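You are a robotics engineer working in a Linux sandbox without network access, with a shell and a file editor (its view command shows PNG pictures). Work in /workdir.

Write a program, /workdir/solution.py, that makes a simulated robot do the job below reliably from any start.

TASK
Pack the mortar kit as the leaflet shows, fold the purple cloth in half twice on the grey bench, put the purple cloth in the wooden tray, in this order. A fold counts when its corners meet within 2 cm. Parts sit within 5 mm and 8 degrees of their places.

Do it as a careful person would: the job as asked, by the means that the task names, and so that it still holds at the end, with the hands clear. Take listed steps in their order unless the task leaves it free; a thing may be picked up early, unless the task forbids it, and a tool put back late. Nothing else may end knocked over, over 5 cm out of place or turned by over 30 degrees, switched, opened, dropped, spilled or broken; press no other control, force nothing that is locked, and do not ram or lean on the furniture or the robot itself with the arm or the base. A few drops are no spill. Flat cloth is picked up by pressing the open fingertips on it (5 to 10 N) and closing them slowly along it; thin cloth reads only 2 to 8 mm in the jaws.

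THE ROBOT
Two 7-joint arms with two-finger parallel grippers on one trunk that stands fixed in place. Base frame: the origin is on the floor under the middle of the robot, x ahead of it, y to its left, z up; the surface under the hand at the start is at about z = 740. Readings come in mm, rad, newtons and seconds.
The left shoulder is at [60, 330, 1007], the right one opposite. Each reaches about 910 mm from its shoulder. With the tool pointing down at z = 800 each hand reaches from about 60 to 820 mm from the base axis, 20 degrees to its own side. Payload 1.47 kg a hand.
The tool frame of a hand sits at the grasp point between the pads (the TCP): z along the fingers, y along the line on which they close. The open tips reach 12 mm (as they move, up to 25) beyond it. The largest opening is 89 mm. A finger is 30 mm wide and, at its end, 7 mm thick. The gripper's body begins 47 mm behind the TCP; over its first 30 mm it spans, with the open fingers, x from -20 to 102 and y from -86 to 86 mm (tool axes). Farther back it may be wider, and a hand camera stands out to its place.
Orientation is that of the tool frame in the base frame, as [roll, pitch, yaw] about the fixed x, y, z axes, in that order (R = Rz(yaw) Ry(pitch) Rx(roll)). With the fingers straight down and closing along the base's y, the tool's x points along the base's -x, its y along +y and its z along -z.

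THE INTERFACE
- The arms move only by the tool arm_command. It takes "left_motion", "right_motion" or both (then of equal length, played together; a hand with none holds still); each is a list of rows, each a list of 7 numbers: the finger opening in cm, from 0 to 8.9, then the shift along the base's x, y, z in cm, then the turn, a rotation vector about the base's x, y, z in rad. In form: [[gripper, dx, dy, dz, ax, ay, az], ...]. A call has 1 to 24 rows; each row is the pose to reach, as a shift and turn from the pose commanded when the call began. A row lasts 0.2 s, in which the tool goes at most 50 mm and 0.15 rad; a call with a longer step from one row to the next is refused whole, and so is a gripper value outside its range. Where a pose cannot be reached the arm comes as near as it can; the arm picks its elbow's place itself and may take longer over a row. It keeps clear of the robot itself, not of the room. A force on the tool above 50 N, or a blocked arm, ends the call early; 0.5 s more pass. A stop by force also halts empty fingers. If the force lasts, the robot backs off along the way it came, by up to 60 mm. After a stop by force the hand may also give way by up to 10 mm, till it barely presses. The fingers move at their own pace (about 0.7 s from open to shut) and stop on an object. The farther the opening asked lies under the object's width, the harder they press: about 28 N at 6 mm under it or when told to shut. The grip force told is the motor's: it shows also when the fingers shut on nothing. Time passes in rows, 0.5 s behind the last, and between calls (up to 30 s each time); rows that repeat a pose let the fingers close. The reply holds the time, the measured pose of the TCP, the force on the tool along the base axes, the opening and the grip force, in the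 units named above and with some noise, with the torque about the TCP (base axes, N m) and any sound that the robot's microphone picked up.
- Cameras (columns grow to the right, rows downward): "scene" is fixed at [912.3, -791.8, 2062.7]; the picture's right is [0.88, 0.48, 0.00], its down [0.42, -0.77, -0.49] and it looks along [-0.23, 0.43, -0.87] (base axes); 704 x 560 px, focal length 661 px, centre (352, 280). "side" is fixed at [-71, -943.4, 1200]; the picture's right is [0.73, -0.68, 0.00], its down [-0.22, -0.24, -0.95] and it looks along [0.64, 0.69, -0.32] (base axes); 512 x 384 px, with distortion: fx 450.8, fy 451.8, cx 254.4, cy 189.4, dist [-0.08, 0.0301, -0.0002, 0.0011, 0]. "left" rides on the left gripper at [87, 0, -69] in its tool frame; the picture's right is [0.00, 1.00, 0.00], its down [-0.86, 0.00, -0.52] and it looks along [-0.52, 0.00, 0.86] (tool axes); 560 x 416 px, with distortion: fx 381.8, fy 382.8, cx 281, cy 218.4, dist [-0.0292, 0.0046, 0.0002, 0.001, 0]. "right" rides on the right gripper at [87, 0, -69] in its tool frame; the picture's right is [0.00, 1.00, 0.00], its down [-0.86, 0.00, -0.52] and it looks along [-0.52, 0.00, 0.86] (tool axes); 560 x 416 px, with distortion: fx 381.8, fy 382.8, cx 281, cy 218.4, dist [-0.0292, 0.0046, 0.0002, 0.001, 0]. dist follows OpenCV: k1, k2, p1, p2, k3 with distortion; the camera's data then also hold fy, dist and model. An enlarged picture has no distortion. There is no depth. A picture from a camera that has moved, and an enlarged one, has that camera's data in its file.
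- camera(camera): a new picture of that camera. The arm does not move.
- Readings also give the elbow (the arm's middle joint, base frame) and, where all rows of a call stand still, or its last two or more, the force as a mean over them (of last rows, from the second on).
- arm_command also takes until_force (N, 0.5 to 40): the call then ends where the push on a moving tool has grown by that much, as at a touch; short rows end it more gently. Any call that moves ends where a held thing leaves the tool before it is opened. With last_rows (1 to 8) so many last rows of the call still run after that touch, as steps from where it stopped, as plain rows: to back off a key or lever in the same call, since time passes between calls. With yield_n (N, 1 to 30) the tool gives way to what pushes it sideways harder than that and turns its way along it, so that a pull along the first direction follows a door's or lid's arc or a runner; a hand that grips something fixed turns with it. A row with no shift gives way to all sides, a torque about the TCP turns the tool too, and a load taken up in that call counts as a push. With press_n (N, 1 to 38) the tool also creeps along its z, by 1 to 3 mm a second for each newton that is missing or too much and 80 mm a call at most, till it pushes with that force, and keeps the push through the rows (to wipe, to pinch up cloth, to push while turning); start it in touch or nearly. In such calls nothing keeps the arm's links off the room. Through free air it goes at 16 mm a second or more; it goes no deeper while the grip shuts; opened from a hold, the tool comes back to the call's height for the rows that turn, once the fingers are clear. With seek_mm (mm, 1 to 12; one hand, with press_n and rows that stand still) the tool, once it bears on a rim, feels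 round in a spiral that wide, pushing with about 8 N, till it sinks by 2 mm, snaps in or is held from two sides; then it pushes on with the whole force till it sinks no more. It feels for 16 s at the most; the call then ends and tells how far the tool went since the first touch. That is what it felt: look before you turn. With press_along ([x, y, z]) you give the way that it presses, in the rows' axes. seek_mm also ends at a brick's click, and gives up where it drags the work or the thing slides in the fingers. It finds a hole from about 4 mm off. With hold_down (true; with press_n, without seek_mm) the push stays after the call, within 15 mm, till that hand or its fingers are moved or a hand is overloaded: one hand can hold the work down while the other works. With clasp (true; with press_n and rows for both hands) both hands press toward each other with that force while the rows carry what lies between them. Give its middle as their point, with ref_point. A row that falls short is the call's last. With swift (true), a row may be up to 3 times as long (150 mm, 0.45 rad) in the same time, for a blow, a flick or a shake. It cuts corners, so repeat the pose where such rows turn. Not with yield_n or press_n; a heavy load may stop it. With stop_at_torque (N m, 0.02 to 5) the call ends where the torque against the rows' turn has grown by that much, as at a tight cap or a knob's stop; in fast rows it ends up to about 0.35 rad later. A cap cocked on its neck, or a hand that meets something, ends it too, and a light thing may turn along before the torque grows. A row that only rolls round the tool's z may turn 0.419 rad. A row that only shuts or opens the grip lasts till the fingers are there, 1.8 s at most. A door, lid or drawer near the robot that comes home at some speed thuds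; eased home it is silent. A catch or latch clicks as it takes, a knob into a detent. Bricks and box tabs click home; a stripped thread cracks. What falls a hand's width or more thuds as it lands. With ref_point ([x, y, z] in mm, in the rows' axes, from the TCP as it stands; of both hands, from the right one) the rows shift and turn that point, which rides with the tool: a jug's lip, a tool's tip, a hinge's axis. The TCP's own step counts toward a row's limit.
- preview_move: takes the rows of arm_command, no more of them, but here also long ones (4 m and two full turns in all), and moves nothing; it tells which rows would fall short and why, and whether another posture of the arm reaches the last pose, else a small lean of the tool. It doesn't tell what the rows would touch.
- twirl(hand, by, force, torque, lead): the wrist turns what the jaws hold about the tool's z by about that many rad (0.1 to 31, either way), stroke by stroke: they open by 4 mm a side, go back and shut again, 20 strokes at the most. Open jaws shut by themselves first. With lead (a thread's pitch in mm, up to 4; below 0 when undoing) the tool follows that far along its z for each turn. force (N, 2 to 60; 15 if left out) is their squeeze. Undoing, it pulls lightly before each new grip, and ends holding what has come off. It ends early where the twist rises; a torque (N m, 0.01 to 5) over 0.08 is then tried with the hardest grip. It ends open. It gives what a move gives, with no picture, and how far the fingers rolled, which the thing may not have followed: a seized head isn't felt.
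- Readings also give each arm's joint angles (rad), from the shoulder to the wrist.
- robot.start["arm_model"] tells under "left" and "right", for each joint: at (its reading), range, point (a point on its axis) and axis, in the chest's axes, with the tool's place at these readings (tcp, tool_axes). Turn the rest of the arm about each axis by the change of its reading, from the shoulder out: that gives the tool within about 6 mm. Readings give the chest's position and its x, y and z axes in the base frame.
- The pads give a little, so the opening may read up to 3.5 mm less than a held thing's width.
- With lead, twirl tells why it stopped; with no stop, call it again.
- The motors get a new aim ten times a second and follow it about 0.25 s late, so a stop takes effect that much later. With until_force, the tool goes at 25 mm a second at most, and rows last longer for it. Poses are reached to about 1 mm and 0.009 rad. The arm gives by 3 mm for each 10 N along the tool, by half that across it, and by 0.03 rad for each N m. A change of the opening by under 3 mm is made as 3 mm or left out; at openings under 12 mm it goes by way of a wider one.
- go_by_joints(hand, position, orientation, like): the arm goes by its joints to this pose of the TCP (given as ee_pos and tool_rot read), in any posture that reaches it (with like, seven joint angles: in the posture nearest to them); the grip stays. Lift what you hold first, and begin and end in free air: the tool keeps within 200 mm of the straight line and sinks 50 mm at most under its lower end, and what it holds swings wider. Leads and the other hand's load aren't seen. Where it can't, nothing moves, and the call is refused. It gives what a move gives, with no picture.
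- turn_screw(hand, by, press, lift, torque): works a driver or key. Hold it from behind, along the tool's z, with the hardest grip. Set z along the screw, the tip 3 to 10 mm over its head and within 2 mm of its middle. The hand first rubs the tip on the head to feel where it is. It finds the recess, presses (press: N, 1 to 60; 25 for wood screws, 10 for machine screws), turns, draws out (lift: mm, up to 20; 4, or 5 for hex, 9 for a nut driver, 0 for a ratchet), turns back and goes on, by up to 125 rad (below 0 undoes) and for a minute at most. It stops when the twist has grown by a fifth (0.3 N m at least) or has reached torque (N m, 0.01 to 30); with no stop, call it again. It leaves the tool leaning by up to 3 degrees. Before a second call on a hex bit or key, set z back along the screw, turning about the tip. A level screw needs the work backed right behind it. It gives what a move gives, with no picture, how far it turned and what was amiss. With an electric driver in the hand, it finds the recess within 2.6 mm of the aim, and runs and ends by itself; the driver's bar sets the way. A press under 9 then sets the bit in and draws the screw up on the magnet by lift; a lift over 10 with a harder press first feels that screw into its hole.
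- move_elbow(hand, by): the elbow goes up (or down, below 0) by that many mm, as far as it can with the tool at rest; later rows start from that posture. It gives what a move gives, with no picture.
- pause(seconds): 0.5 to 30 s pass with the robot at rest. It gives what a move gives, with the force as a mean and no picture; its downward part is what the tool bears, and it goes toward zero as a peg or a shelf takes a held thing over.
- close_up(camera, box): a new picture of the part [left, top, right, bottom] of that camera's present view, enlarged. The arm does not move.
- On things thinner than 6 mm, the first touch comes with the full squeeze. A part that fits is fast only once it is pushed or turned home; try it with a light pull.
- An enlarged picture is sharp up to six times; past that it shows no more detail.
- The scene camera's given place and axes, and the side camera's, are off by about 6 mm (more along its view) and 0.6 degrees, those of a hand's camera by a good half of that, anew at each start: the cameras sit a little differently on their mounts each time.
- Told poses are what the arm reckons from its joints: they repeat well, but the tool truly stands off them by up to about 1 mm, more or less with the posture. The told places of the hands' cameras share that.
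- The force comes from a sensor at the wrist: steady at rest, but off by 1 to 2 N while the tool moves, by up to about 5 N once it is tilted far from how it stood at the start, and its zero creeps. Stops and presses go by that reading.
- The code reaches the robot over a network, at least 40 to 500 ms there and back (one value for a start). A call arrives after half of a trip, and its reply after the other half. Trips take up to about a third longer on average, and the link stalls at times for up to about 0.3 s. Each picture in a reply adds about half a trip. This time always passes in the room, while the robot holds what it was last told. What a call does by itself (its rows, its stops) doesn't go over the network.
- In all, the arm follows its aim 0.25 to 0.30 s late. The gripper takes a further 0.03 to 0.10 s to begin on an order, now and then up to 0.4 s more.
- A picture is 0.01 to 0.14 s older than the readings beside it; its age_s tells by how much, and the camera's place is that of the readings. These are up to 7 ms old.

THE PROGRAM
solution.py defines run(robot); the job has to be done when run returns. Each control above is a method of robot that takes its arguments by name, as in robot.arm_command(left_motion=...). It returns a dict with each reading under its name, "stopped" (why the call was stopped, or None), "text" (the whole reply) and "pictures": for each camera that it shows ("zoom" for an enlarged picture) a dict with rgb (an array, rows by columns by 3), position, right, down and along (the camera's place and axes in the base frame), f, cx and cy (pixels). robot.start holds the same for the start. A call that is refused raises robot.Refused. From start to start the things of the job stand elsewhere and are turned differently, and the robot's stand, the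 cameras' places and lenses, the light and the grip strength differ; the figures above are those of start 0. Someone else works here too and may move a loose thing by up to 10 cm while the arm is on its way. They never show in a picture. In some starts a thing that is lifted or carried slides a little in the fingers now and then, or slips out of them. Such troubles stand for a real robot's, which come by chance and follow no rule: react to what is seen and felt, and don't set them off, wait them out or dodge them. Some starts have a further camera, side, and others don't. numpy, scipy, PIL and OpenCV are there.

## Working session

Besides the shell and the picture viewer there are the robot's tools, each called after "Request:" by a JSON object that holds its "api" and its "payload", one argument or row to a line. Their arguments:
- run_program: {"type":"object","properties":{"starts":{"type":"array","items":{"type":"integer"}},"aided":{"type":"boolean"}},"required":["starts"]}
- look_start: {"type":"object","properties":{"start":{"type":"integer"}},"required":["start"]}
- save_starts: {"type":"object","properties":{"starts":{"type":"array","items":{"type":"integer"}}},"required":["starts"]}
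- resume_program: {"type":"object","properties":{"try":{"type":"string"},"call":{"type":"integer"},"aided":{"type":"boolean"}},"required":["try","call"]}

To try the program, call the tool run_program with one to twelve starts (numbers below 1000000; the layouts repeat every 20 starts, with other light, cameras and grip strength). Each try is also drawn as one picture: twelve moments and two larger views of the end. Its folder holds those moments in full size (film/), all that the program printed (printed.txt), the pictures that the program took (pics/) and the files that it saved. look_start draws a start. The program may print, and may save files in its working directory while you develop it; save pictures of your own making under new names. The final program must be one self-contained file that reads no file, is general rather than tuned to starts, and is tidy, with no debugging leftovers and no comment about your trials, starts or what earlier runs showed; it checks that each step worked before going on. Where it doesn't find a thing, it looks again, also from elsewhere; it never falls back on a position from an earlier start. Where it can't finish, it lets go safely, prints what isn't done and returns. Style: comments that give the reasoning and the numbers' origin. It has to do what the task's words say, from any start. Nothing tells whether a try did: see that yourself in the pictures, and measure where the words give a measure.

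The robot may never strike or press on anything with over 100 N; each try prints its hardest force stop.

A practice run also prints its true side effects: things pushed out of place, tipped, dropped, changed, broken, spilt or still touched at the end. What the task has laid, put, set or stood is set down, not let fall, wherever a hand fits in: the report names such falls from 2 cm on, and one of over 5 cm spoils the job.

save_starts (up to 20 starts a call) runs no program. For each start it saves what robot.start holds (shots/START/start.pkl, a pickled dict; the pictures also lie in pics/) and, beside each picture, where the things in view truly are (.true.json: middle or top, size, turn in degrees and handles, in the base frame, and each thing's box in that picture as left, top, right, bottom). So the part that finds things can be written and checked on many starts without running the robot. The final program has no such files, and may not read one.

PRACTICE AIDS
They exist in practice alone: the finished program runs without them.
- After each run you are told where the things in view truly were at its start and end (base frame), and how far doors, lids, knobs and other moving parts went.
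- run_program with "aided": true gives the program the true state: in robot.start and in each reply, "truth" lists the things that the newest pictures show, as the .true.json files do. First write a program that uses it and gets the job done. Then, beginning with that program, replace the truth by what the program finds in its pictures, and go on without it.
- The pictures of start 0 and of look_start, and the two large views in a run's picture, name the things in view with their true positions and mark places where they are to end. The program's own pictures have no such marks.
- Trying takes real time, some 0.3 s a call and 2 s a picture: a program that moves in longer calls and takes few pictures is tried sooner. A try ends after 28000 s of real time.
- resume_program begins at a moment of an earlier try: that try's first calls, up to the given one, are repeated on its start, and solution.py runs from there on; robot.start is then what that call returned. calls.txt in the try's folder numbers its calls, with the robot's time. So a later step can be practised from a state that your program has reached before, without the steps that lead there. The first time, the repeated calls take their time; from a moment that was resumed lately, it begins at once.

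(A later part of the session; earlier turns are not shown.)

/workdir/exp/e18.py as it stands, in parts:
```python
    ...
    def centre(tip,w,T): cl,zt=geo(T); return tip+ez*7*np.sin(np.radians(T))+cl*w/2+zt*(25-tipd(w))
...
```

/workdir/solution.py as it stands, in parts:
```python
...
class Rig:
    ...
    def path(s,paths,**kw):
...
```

View /workdir/my/m.png

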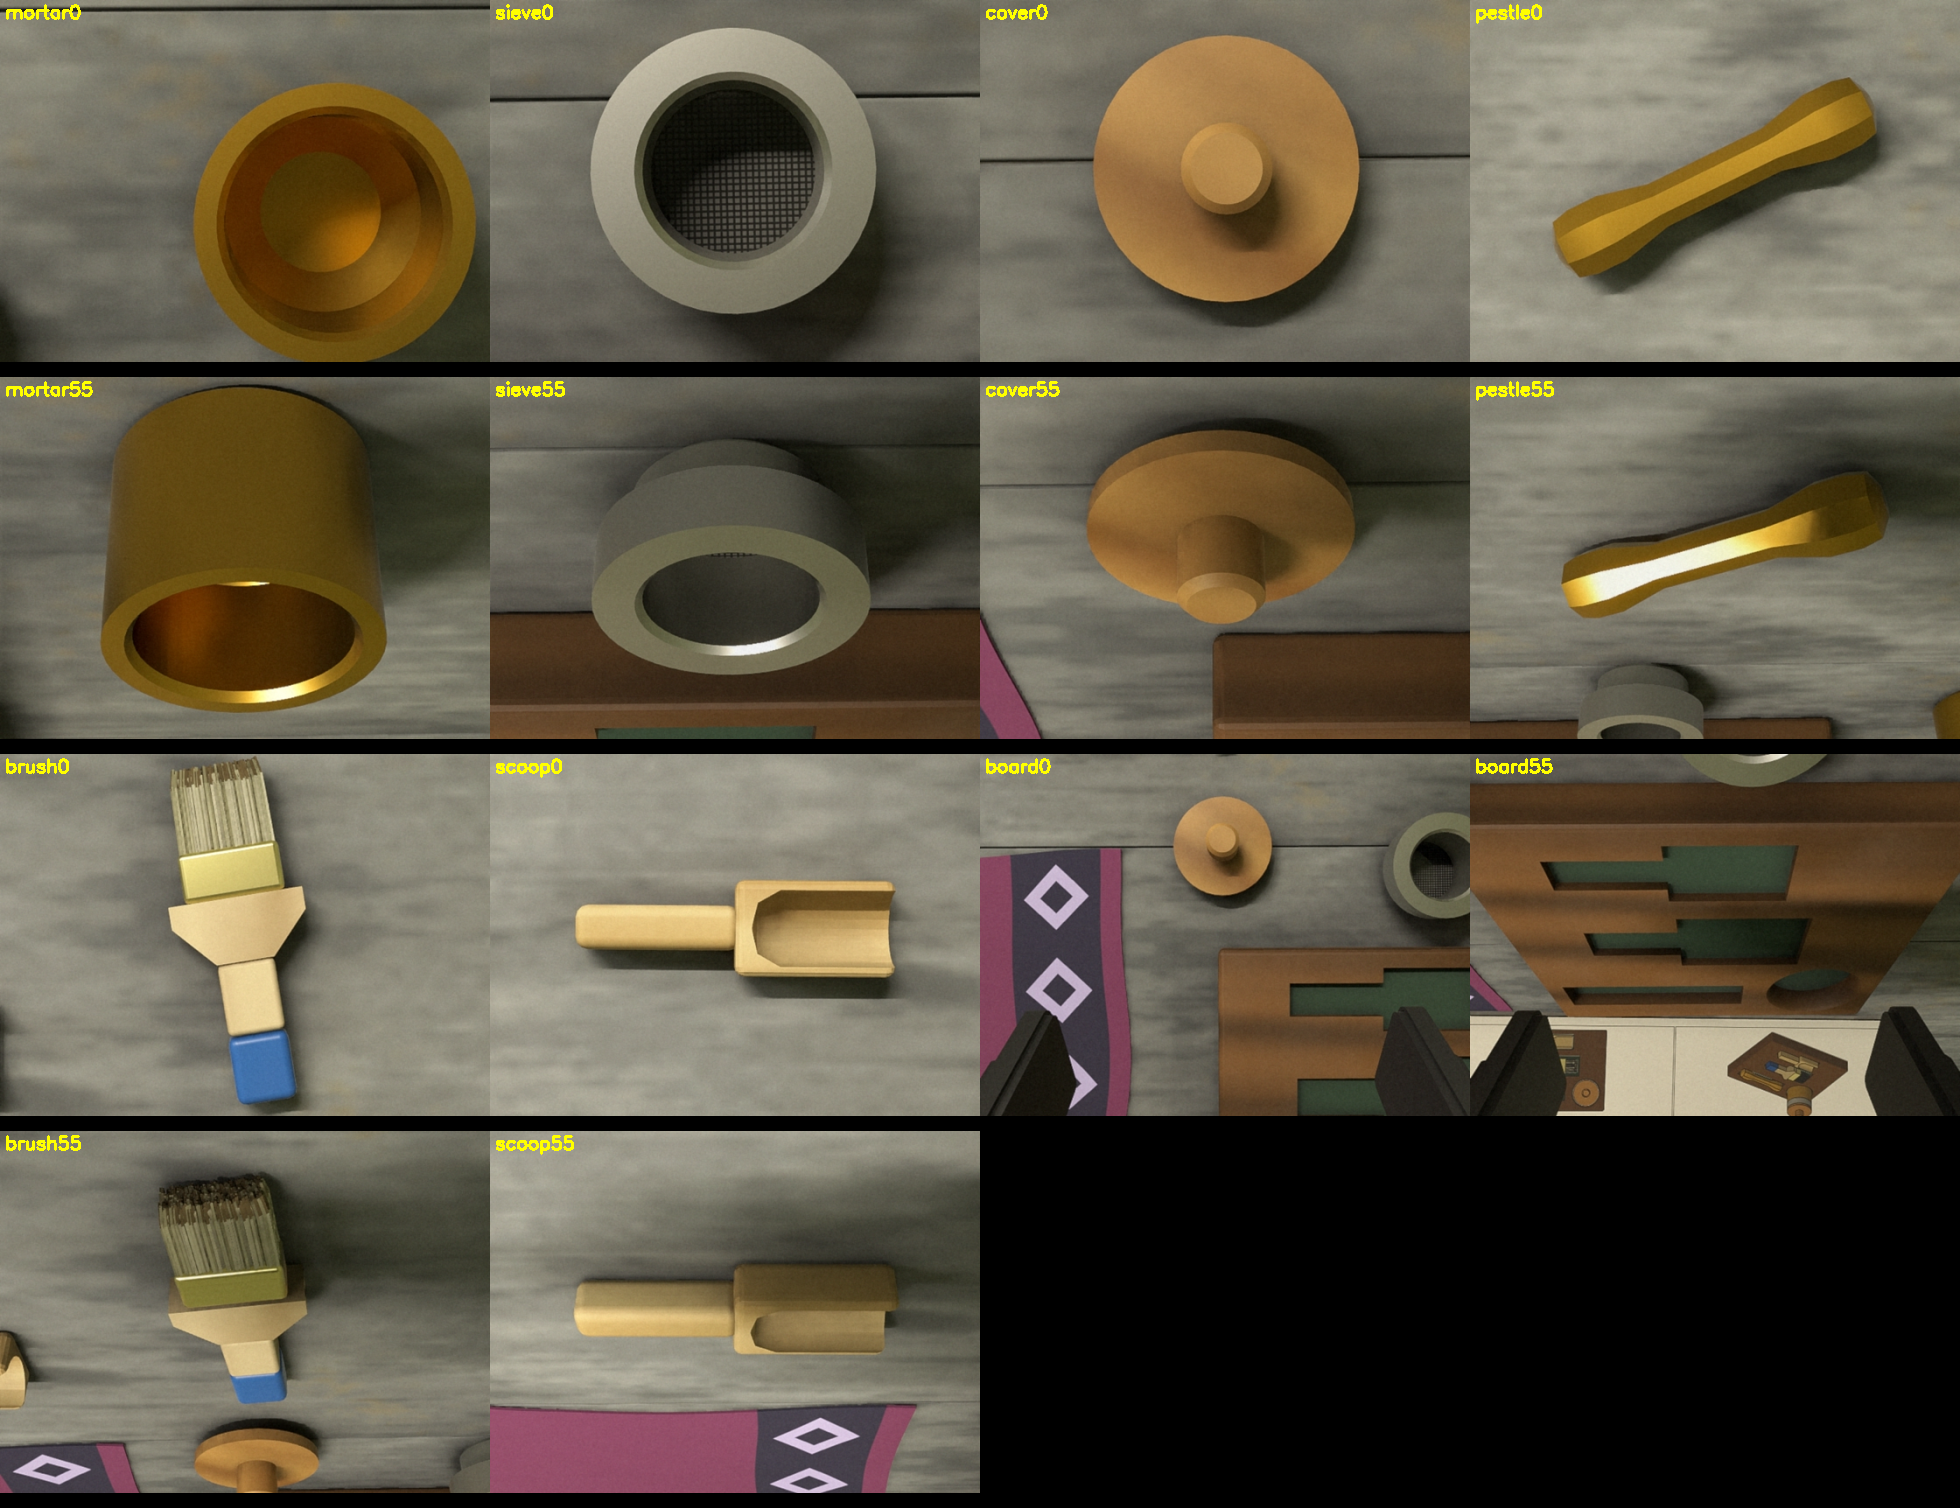

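```bash
mkdir -p /workdir/src /workdir/dev && cd /workdir && cat > src/a_head.py <<'EOF'
"""Pack the mortar kit, fold the purple cloth twice and lay it in the wooden tray.

Lengths are in mm and angles in degrees, in the base frame, unless a name says otherwise.
Everything is found with the two hand cameras, which first calibrate themselves on the
bench.  The left hand packs the kit; both hands fold and carry the cloth.
"""
import cv2
import numpy as np
from scipy import ndimage, optimize
from scipy.spatial.transform import Rotation as Rot

BENCH = 740.0                       # height of the bench top, from the robot's description
UP = np.array([0.0, 0.0, 1.0])
SHOULDER = {"left": np.array([60.0, 330.0, 1007.0]), "right": np.array([60.0, -330.0, 1007.0])}


class GiveUp(Exception):
    """A step cannot be finished; the text says why."""


def unit(v):
    return np.asarray(v, float) / max(np.linalg.norm(v), 1e-9)


def heading(angle):
    """The level unit vector at this azimuth."""
    return np.array([np.cos(np.radians(angle)), np.sin(np.radians(angle)), 0.0])


def azimuth(v):
    return float(np.degrees(np.arctan2(v[1], v[0])))


def wrap(angle, about=0.0, period=360.0):
    """The equivalent of an angle that is nearest to `about`."""
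    return about + (angle - about + period / 2) % period - period / 2


def spin(angle):
    return Rot.from_euler("z", angle, degrees=True)


def at_height(p, z):
    return np.array([p[0], p[1], z], float)


EOF
cat > src/b_arms.py <<'EOF'
# ---------------------------------------------------------------------------- arms
# A hand's pose is seven numbers: the place of the shut fingertips (x, y, z), the azimuth of
# the gripper's camera side, the lean (by how many degrees the fingers point toward +x and
# toward +y) and the opening.

TIP = np.array([0.0, 0.0, 25.0])    # the shut fingertips lie this far beyond the TCP
REACH = 690.0                       # level reach from the shoulder, 30 short of a straight elbow
WRIST_RANGE = 166.0                 # the last joint turns +-175 degrees; keep a margin


def tip_short(opening):
    """The fingers swing on links, so open tips end this much short of shut ones (touched off)."""
    return 25.0 - np.interp(opening, [0, 11, 20, 30, 45, 60, 75, 89],
                            [24.3, 25, 25.2, 25, 23.6, 21.4, 17, 12.2])


def tool_rotation(yaw, lean_x=0.0, lean_y=0.0):
    down = Rot.from_euler("x", 180, degrees=True)
    return Rot.from_rotvec([lean_y, -lean_x, 0], degrees=True) * spin(yaw) * down


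def pose(p, yaw, opening, lean=(0.0, 0.0)):
    return np.r_[p, yaw, lean[:2], opening].astype(float)


def bearing(hand, p):
    return azimuth(np.asarray(p)[:2] - SHOULDER[hand][:2])


def in_reach(hand, p):
    """The point itself, or the nearest one that the hand reaches pointing down."""
    d = np.asarray(p, float)[:2] - SHOULDER[hand][:2]
    return at_height(SHOULDER[hand][:2] + unit(d) * np.clip(np.linalg.norm(d), 190, REACH), p[2])


def between(a, b, step=45.0, rows=1):
    """Rows from pose a (left out) to pose b, within a row's limits of 50 mm and 0.15 rad."""
    turn = np.linalg.norm(b[3:6] - a[3:6])
    way = np.linalg.norm(b[:3] - a[:3]) + np.radians(np.linalg.norm(b[4:6] - a[4:6])) * TIP[2]
    return list(np.linspace(a, b, max(rows, int(way / step) + 1, int(turn / 7.5) + 1) + 1)[1:])


class Arms:
    """Moves the hands by absolute poses and keeps the latest readings."""

    def __init__(self, robot):
        self.robot = robot
        self.state = robot.start
        self.mount = {hand: np.zeros(6) for hand in SHOULDER}   # camera corrections
        self.opening = {hand: 89.0 for hand in SHOULDER}        # as last ordered
        self.aim = {hand: None for hand in SHOULDER}            # ordered pose, where it is known

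    def rotation(self, hand):
        return Rot.from_euler("xyz", self.state[hand + "_tool_rot"])

    def tip(self, hand):
        return np.array(self.state[hand + "_ee_pos"]) + self.rotation(hand).apply(TIP)

    def width(self, hand):
        return float(self.state[hand + "_gripper_width"])

    def measured(self, hand):
        fingers = self.rotation(hand).apply(UP)
        lean = unit(fingers[:2]) * np.degrees(np.arccos(np.clip(-fingers[2], -1, 1)))
        upright = Rot.from_rotvec([lean[1], -lean[0], 0], degrees=True).inv() * self.rotation(hand)
        # The last joint tells which of the yaw's equivalents the wrist is really at.
        roll = np.degrees(self.state[hand + "_joint angles"][6]) * (1 if hand == "left" else -1)
        yaw = wrap(azimuth(upright.apply([1, 0, 0])), roll + bearing(hand, self.tip(hand)))
        return pose(self.tip(hand), yaw, self.opening[hand], lean)

    def now(self, hand):
        """The pose that the next rows start from."""
        return self.measured(hand) if self.aim[hand] is None else self.aim[hand].copy()

    def play(self, paths, **options):
        """Run rows of poses (hand -> rows).  Returns why the arm stopped early, or None."""
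        count = max(len(rows) for rows in paths.values())
        for first in range(0, count, 24):
            motion, last = {}, {}
            for hand, rows in paths.items():
                start = self.now(hand)
                turn0 = tool_rotation(*start[3:6])
                motion[hand + "_motion"] = []
                for i in range(first, min(first + 24, count)):
                    last[hand] = np.array(rows[min(i, len(rows) - 1)], float)
                    turn = tool_rotation(*last[hand][3:6])
                    shift = last[hand][:3] - turn.apply(TIP) - start[:3] + turn0.apply(TIP)
                    motion[hand + "_motion"].append([float(np.clip(last[hand][6] / 10, 0, 8.9)),
                                                     *(shift / 10), *(turn * turn0.inv()).as_rotvec()])
            self.state = self.robot.arm_command(**motion, **options)
            why = self.state["stopped"]
            for hand, row in last.items():
                self.opening[hand] = row[6]
                miss = np.linalg.norm(self.tip(hand) - row[:3])
                # After a stop or a press the robot has chosen its own aim: go by the readings.
                self.aim[hand] = None if why or options or miss > 12 else row
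                if miss > 12 and not why and not options:
                    why = "fell short"
            if why:
                return why
        return None

    def target(self, hand, to=None, by=(0, 0, 0), yaw=None, lean=None, opening=None):
        """The present pose with some of its parts replaced."""
        a = self.now(hand)
        return pose((a[:3] if to is None else to) + np.asarray(by, float), a[3] if yaw is None else yaw,
                    a[6] if opening is None else opening, a[4:6] if lean is None else lean)

    def go(self, goals, step=45.0, rows=1, **options):
        """Move the hands (hand -> pose) in straight lines, together."""
        rows = max(len(between(self.now(h), goal, step, rows)) for h, goal in goals.items())
        return self.play({h: between(self.now(h), goal, step, rows) for h, goal in goals.items()}, **options)

    def move(self, hand, step=45.0, rows=1, **parts):
        return self.go({hand: self.target(hand, **parts)}, step, rows)

    def through(self, hand, goals, step=45.0):
        """Move one hand through several poses in as few calls as possible."""
        stations = [self.now(hand)] + list(goals)
        return self.play({hand: [row for a, b in zip(stations, stations[1:]) for row in between(a, b, step)]})

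    def touch(self, hand, depth=20.0, force=3.0):
        """Lower the hand slowly till it meets something.  Returns whether it did."""
        return bool(self.go({hand: self.target(hand, by=-UP * depth)}, step=2.0, until_force=force))

    def settle(self, hand, p, yaw):
        """Go to an upright pose with the elbow above the line from shoulder to wrist.

        The arm picks its own elbow during rows and can wander to a joint's limit.  This plane
        posture is far from all of them.  The link lengths are those of the arm model.
        """
        side = 1 if hand == "left" else -1
        d = np.asarray(p) + TIP - SHOULDER[hand]
        out, up = np.hypot(d[0], d[1]) - 76.0, d[2] + 247.0
        span, upper, fore = np.hypot(out, up), 297.7, 351.2
        j2 = np.pi / 2 - np.arctan2(up, out) - 0.177 - np.arccos(
            np.clip((upper ** 2 + span ** 2 - fore ** 2) / (2 * upper * span), -1, 1))
        j4 = 3.541 - np.arccos(np.clip((upper ** 2 + fore ** 2 - span ** 2) / (2 * upper * fore), -1, 1))
        swing = np.radians(bearing(hand, p))
        like = [-side * swing, j2, 0.0, j4, 0.0, np.pi - j2 - j4, side * (np.radians(yaw) - swing)]
        self.state = self.robot.go_by_joints(
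            hand=hand, position=[float(v) for v in p + TIP], like=[float(v) for v in like],
            orientation=[float(v) for v in tool_rotation(yaw).as_euler("xyz")])
        self.aim[hand] = None

    def look(self, hand):
        picture = self.robot.camera(camera=hand)["pictures"][hand]
        return View(picture, self.mount[hand], self.tip(hand), self.rotation(hand), self.width(hand))


EOF
cat > src/c_view.py <<'EOF'
# ---------------------------------------------------------------------------- pictures

class View:
    """A hand camera's picture with its geometry."""

    def __init__(self, picture, mount, tip, rotation, width):
        self.rgb = np.asarray(picture["rgb"]).astype(np.float32)
        self.told_place = np.array(picture["position"], float)
        self.told_axes = np.column_stack([picture["right"], picture["down"], picture["along"]])
        self.focal = np.array([picture["f"], picture.get("fy", picture["f"])], float)
        self.centre = np.array([picture["cx"], picture["cy"]], float)
        self.lens = np.array(picture.get("dist", np.zeros(5)), float)
        self.tip, self.rotation, self.width = tip, rotation, width
        self.remount(mount)

    def remount(self, mount):
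        """Correct the told camera by a shift (mm) and a turn (rad) in its own axes."""
        self.place = self.told_place + self.told_axes @ mount[:3]
        self.axes = self.told_axes @ Rot.from_rotvec(mount[3:]).as_matrix()

    def project(self, points):
        c = (np.asarray(points, float) - self.place) @ self.axes
        # Clipping keeps points far outside the view from folding back in through the lens terms.
        x, y = np.moveaxis(np.clip(c[..., :2] / np.maximum(c[..., 2:], 1.0), -1.6, 1.6), -1, 0)
        k1, k2, p1, p2, k3 = self.lens
        r2 = x * x + y * y
        radial = 1 + r2 * (k1 + r2 * (k2 + r2 * k3))
        bent = np.stack([x * radial + 2 * p1 * x * y + p2 * (r2 + 2 * x * x),
                         y * radial + p1 * (r2 + 2 * y * y) + 2 * p2 * x * y], -1)
        return bent * self.focal + self.centre

    def lift(self, pixels, z):
        """The points at height z that these pixels show."""
        matrix = np.array([[self.focal[0], 0, self.centre[0]], [0, self.focal[1], self.centre[1]], [0, 0, 1]])
        flat = cv2.undistortPoints(np.asarray(pixels, float).reshape(-1, 1, 2), matrix, self.lens)[:, 0]
        rays = np.c_[flat, np.ones(len(flat))] @ self.axes.T
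        return self.place + rays * ((z - self.place[2]) / rays[:, 2])[:, None]


EOF
cat > dev/hooks.py <<'EOF'
# ---- development hooks (never in the final program)
import pickle,time
def log(*a):
    with open('log.txt','a') as f: print(*[np.round(x,1).tolist() if isinstance(x,np.ndarray) else round(x,2) if isinstance(x,float) else x for x in a],file=f)
SHOTS=[0]; TRUTH={}
def look_saved(self,hand,tag=''):
    r=self.robot.camera(camera=hand); p=r['pictures'][hand]; T={t['name']:t for t in r.get('truth',[])}; TRUTH.update(T)
    import inspect; tag=tag or inspect.stack()[1].function
    name=f'v{SHOTS[0]:03d}_{tag}'; SHOTS[0]+=1
    cv2.imwrite(name+'.png',np.asarray(p['rgb'])[:,:,::-1])
    pickle.dump(dict(pic={k:v for k,v in p.items() if k!='rgb'},hand=hand,mount=self.mount[hand],tip=self.tip(hand),rot=self.rotation(hand).as_quat(),width=self.width(hand),truth=T,t=self.state['t']),open(name+'.pkl','wb'))
    v=View(p,self.mount[hand],self.tip(hand),self.rotation(hand),self.width(hand)); v.name=name; return v
Arms.look=look_saved
_play=Arms.play
def play_logged(self,paths,**o):
    why=_play(self,paths,**o)
    if why and 'as much as was asked' not in why: log('STOP',self.state['t'],why[:100],*[(h,self.tip(h).round().tolist(),np.round(paths[h][-1][:4]).tolist(),np.round(self.state[h+'_joint angles'],1).tolist()) for h in paths])
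    return why
Arms.play=play_logged
EOF
cat > dev/c1.py <<'EOF'
def run(robot):
    g=Arms(robot); TRUTH.update({t['name']:t for t in robot.start['truth']}); h='left'
    g.settle('right',np.array([400,-400,1000.]),0); g.settle('left',np.array([520,400,1000.]),0); g.look(h,'s')
    for p,y in (((420,200,980),-90),((520,0,1000),0),((420,100,980),90),((380,50,900),140),((500,50,880),-130)):
        g.move(h,to=np.array(p,float),yaw=y); g.look(h,'s')
    B=np.array(TRUTH['kit board']['centre'])
    for d,y in (((-10,-10,150),-90),((-30,0,150),0),((-10,10,150),90),((-60,0,120),150),((55,60,90),-90),((55,-30,90),-90),((0,0,90),-90),((-55,0,90),-90),((50,50,90),0)):
        g.move(h,to=B+d,yaw=y); g.look(h,'b')
    g.move(h,by=[0,0,80])
    for n,z in (('brass mortar',45),('cup sieve',28),('knobbed cover',29),('brass pestle',22),('small brush',14),('powder scoop',17)):
        t=TRUTH[n]; c=at_height(t['centre'],740+z+50); y0=wrap(t['yaw'],bearing(h,c),180)
        for y in (y0,wrap(y0+90,bearing(h,c),180)):
            g.move(h,to=c-heading(y)*15,yaw=y); g.look(h,n.split()[1])
        g.move(h,by=[0,0,40])
    for w in (0,10,20,30,45,60,75): g.move(h,to=np.array([420,-50,860.]),yaw=0,opening=w,rows=4); g.look(h,'f')
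EOF
cat > dev/lib.py <<'EOF'
import glob,pickle,os,sys
for f in sorted(glob.glob('/workdir/src/*.py')): exec(compile(open(f).read(),f,'exec'))
def load(f,mount=None):
    d=pickle.load(open(f[:-4]+'.pkl','rb')); p=dict(d['pic'],rgb=cv2.imread(f[:-4]+'.png')[:,:,::-1])
    v=View(p,d['mount'] if mount is None else mount,d['tip'],Rot.from_quat(d['rot']),d['width']); v.truth=d['truth']; v.name=os.path.basename(f)[:-4]; v.hand=d['hand']; return v
def views(run,tag='',mount=None): return [load(f,mount) for f in sorted(glob.glob(f'/workdir/runs/{run}/v*_{tag or "*"}.png'))]
def sheet(I,cols,W=None,out='/workdir/my/m.png'):
    I=[np.clip(i,0,255).astype(np.uint8) for i in I]; I=[np.dstack([i]*3) if i.ndim==2 else i for i in I]
    if W: I=[cv2.resize(i,(W,int(i.shape[0]*W/i.shape[1])),interpolation=cv2.INTER_AREA) for i in I]
    h=max(i.shape[0] for i in I); w=max(i.shape[1] for i in I); I=[np.pad(i,((0,h-i.shape[0]+2),(0,w-i.shape[1]+2),(0,0))) for i in I]
    while len(I)%cols: I.append(I[0]*0)
    cv2.imwrite(out,np.vstack([np.hstack(I[i:i+cols]) for i in range(0,len(I),cols)])[:,:,::-1])
np.set_printoptions(precision=2,suppress=True,linewidth=150)
EOF
cat src/*.py dev/hooks.py dev/c1.py > solution.py; python3 -c "import solution"
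```

```text
(no output)
```

Request:
{"api": "run_program", "payload": {
  "starts": [21],
  "aided": true
}}

```text
start 21: the program ran to its end; ended at 119 s after 78 calls; force stops 0; side effects: none; picture: runs/029_start21/film.png
truly, at the start (base frame, mm): brass mortar middle [526.0, 528.0, 762.0], turned -14.0 degrees; cup sieve middle [450.0, 276.0, 754.0], turned 8.0 degrees; knobbed cover middle [378.0, 105.0, 754.0], turned 73.0 degrees; brass pestle middle [371.0, 436.0, 751.0], turned -60.0 degrees; small brush middle [315.0, 214.0, 747.0], turned 116.0 degrees; powder scoop middle [346.0, -62.0, 748.0], turned -166.0 degrees; purple cloth middle [565.0, -69.0, 741.0], its own corners [[407.0, -245.0, 741.0], [689.0, -263.0, 741.0], [717.0, 100.0, 741.0], [434.0, 117.0, 741.0]], 100% lying open; grey bench top [620.0, -50.0, 740.0], turned -90.0 degrees; wipe tray top [612.0, -449.0, 745.0], turned -116.0 degrees; kit board middle [587.0, 278.0, 754.0], turned -90.0 degrees
truly, at the end (base frame, mm): brass mortar middle [526.0, 528.0, 762.0], turned -14.0 degrees; cup sieve middle [450.0, 276.0, 754.0], turned 8.0 degrees; knobbed cover middle [378.0, 105.0, 754.0], turned 73.0 degrees; brass pestle middle [371.0, 436.0, 751.0], turned -60.0 degrees; small brush middle [315.0, 214.0, 747.0], turned 116.0 degrees; powder scoop middle [346.0, -62.0, 748.0], turned -166.0 degrees; purple cloth middle [565.0, -69.0, 741.0], its own corners [[407.0, -245.0, 741.0], [689.0, -263.0, 741.0], [717.0, 100.0, 741.0], [434.0, 117.0, 741.0]], 100% lying open; grey bench top [620.0, -50.0, 740.0], turned -90.0 degrees; wipe tray top [612.0, -449.0, 745.0], turned -116.0 degrees; wooden tray middle [612.0, -449.0, 755.0], turned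 -116.0 degrees; kit board middle [587.0, 278.0, 754.0], turned -90.0 degrees
```

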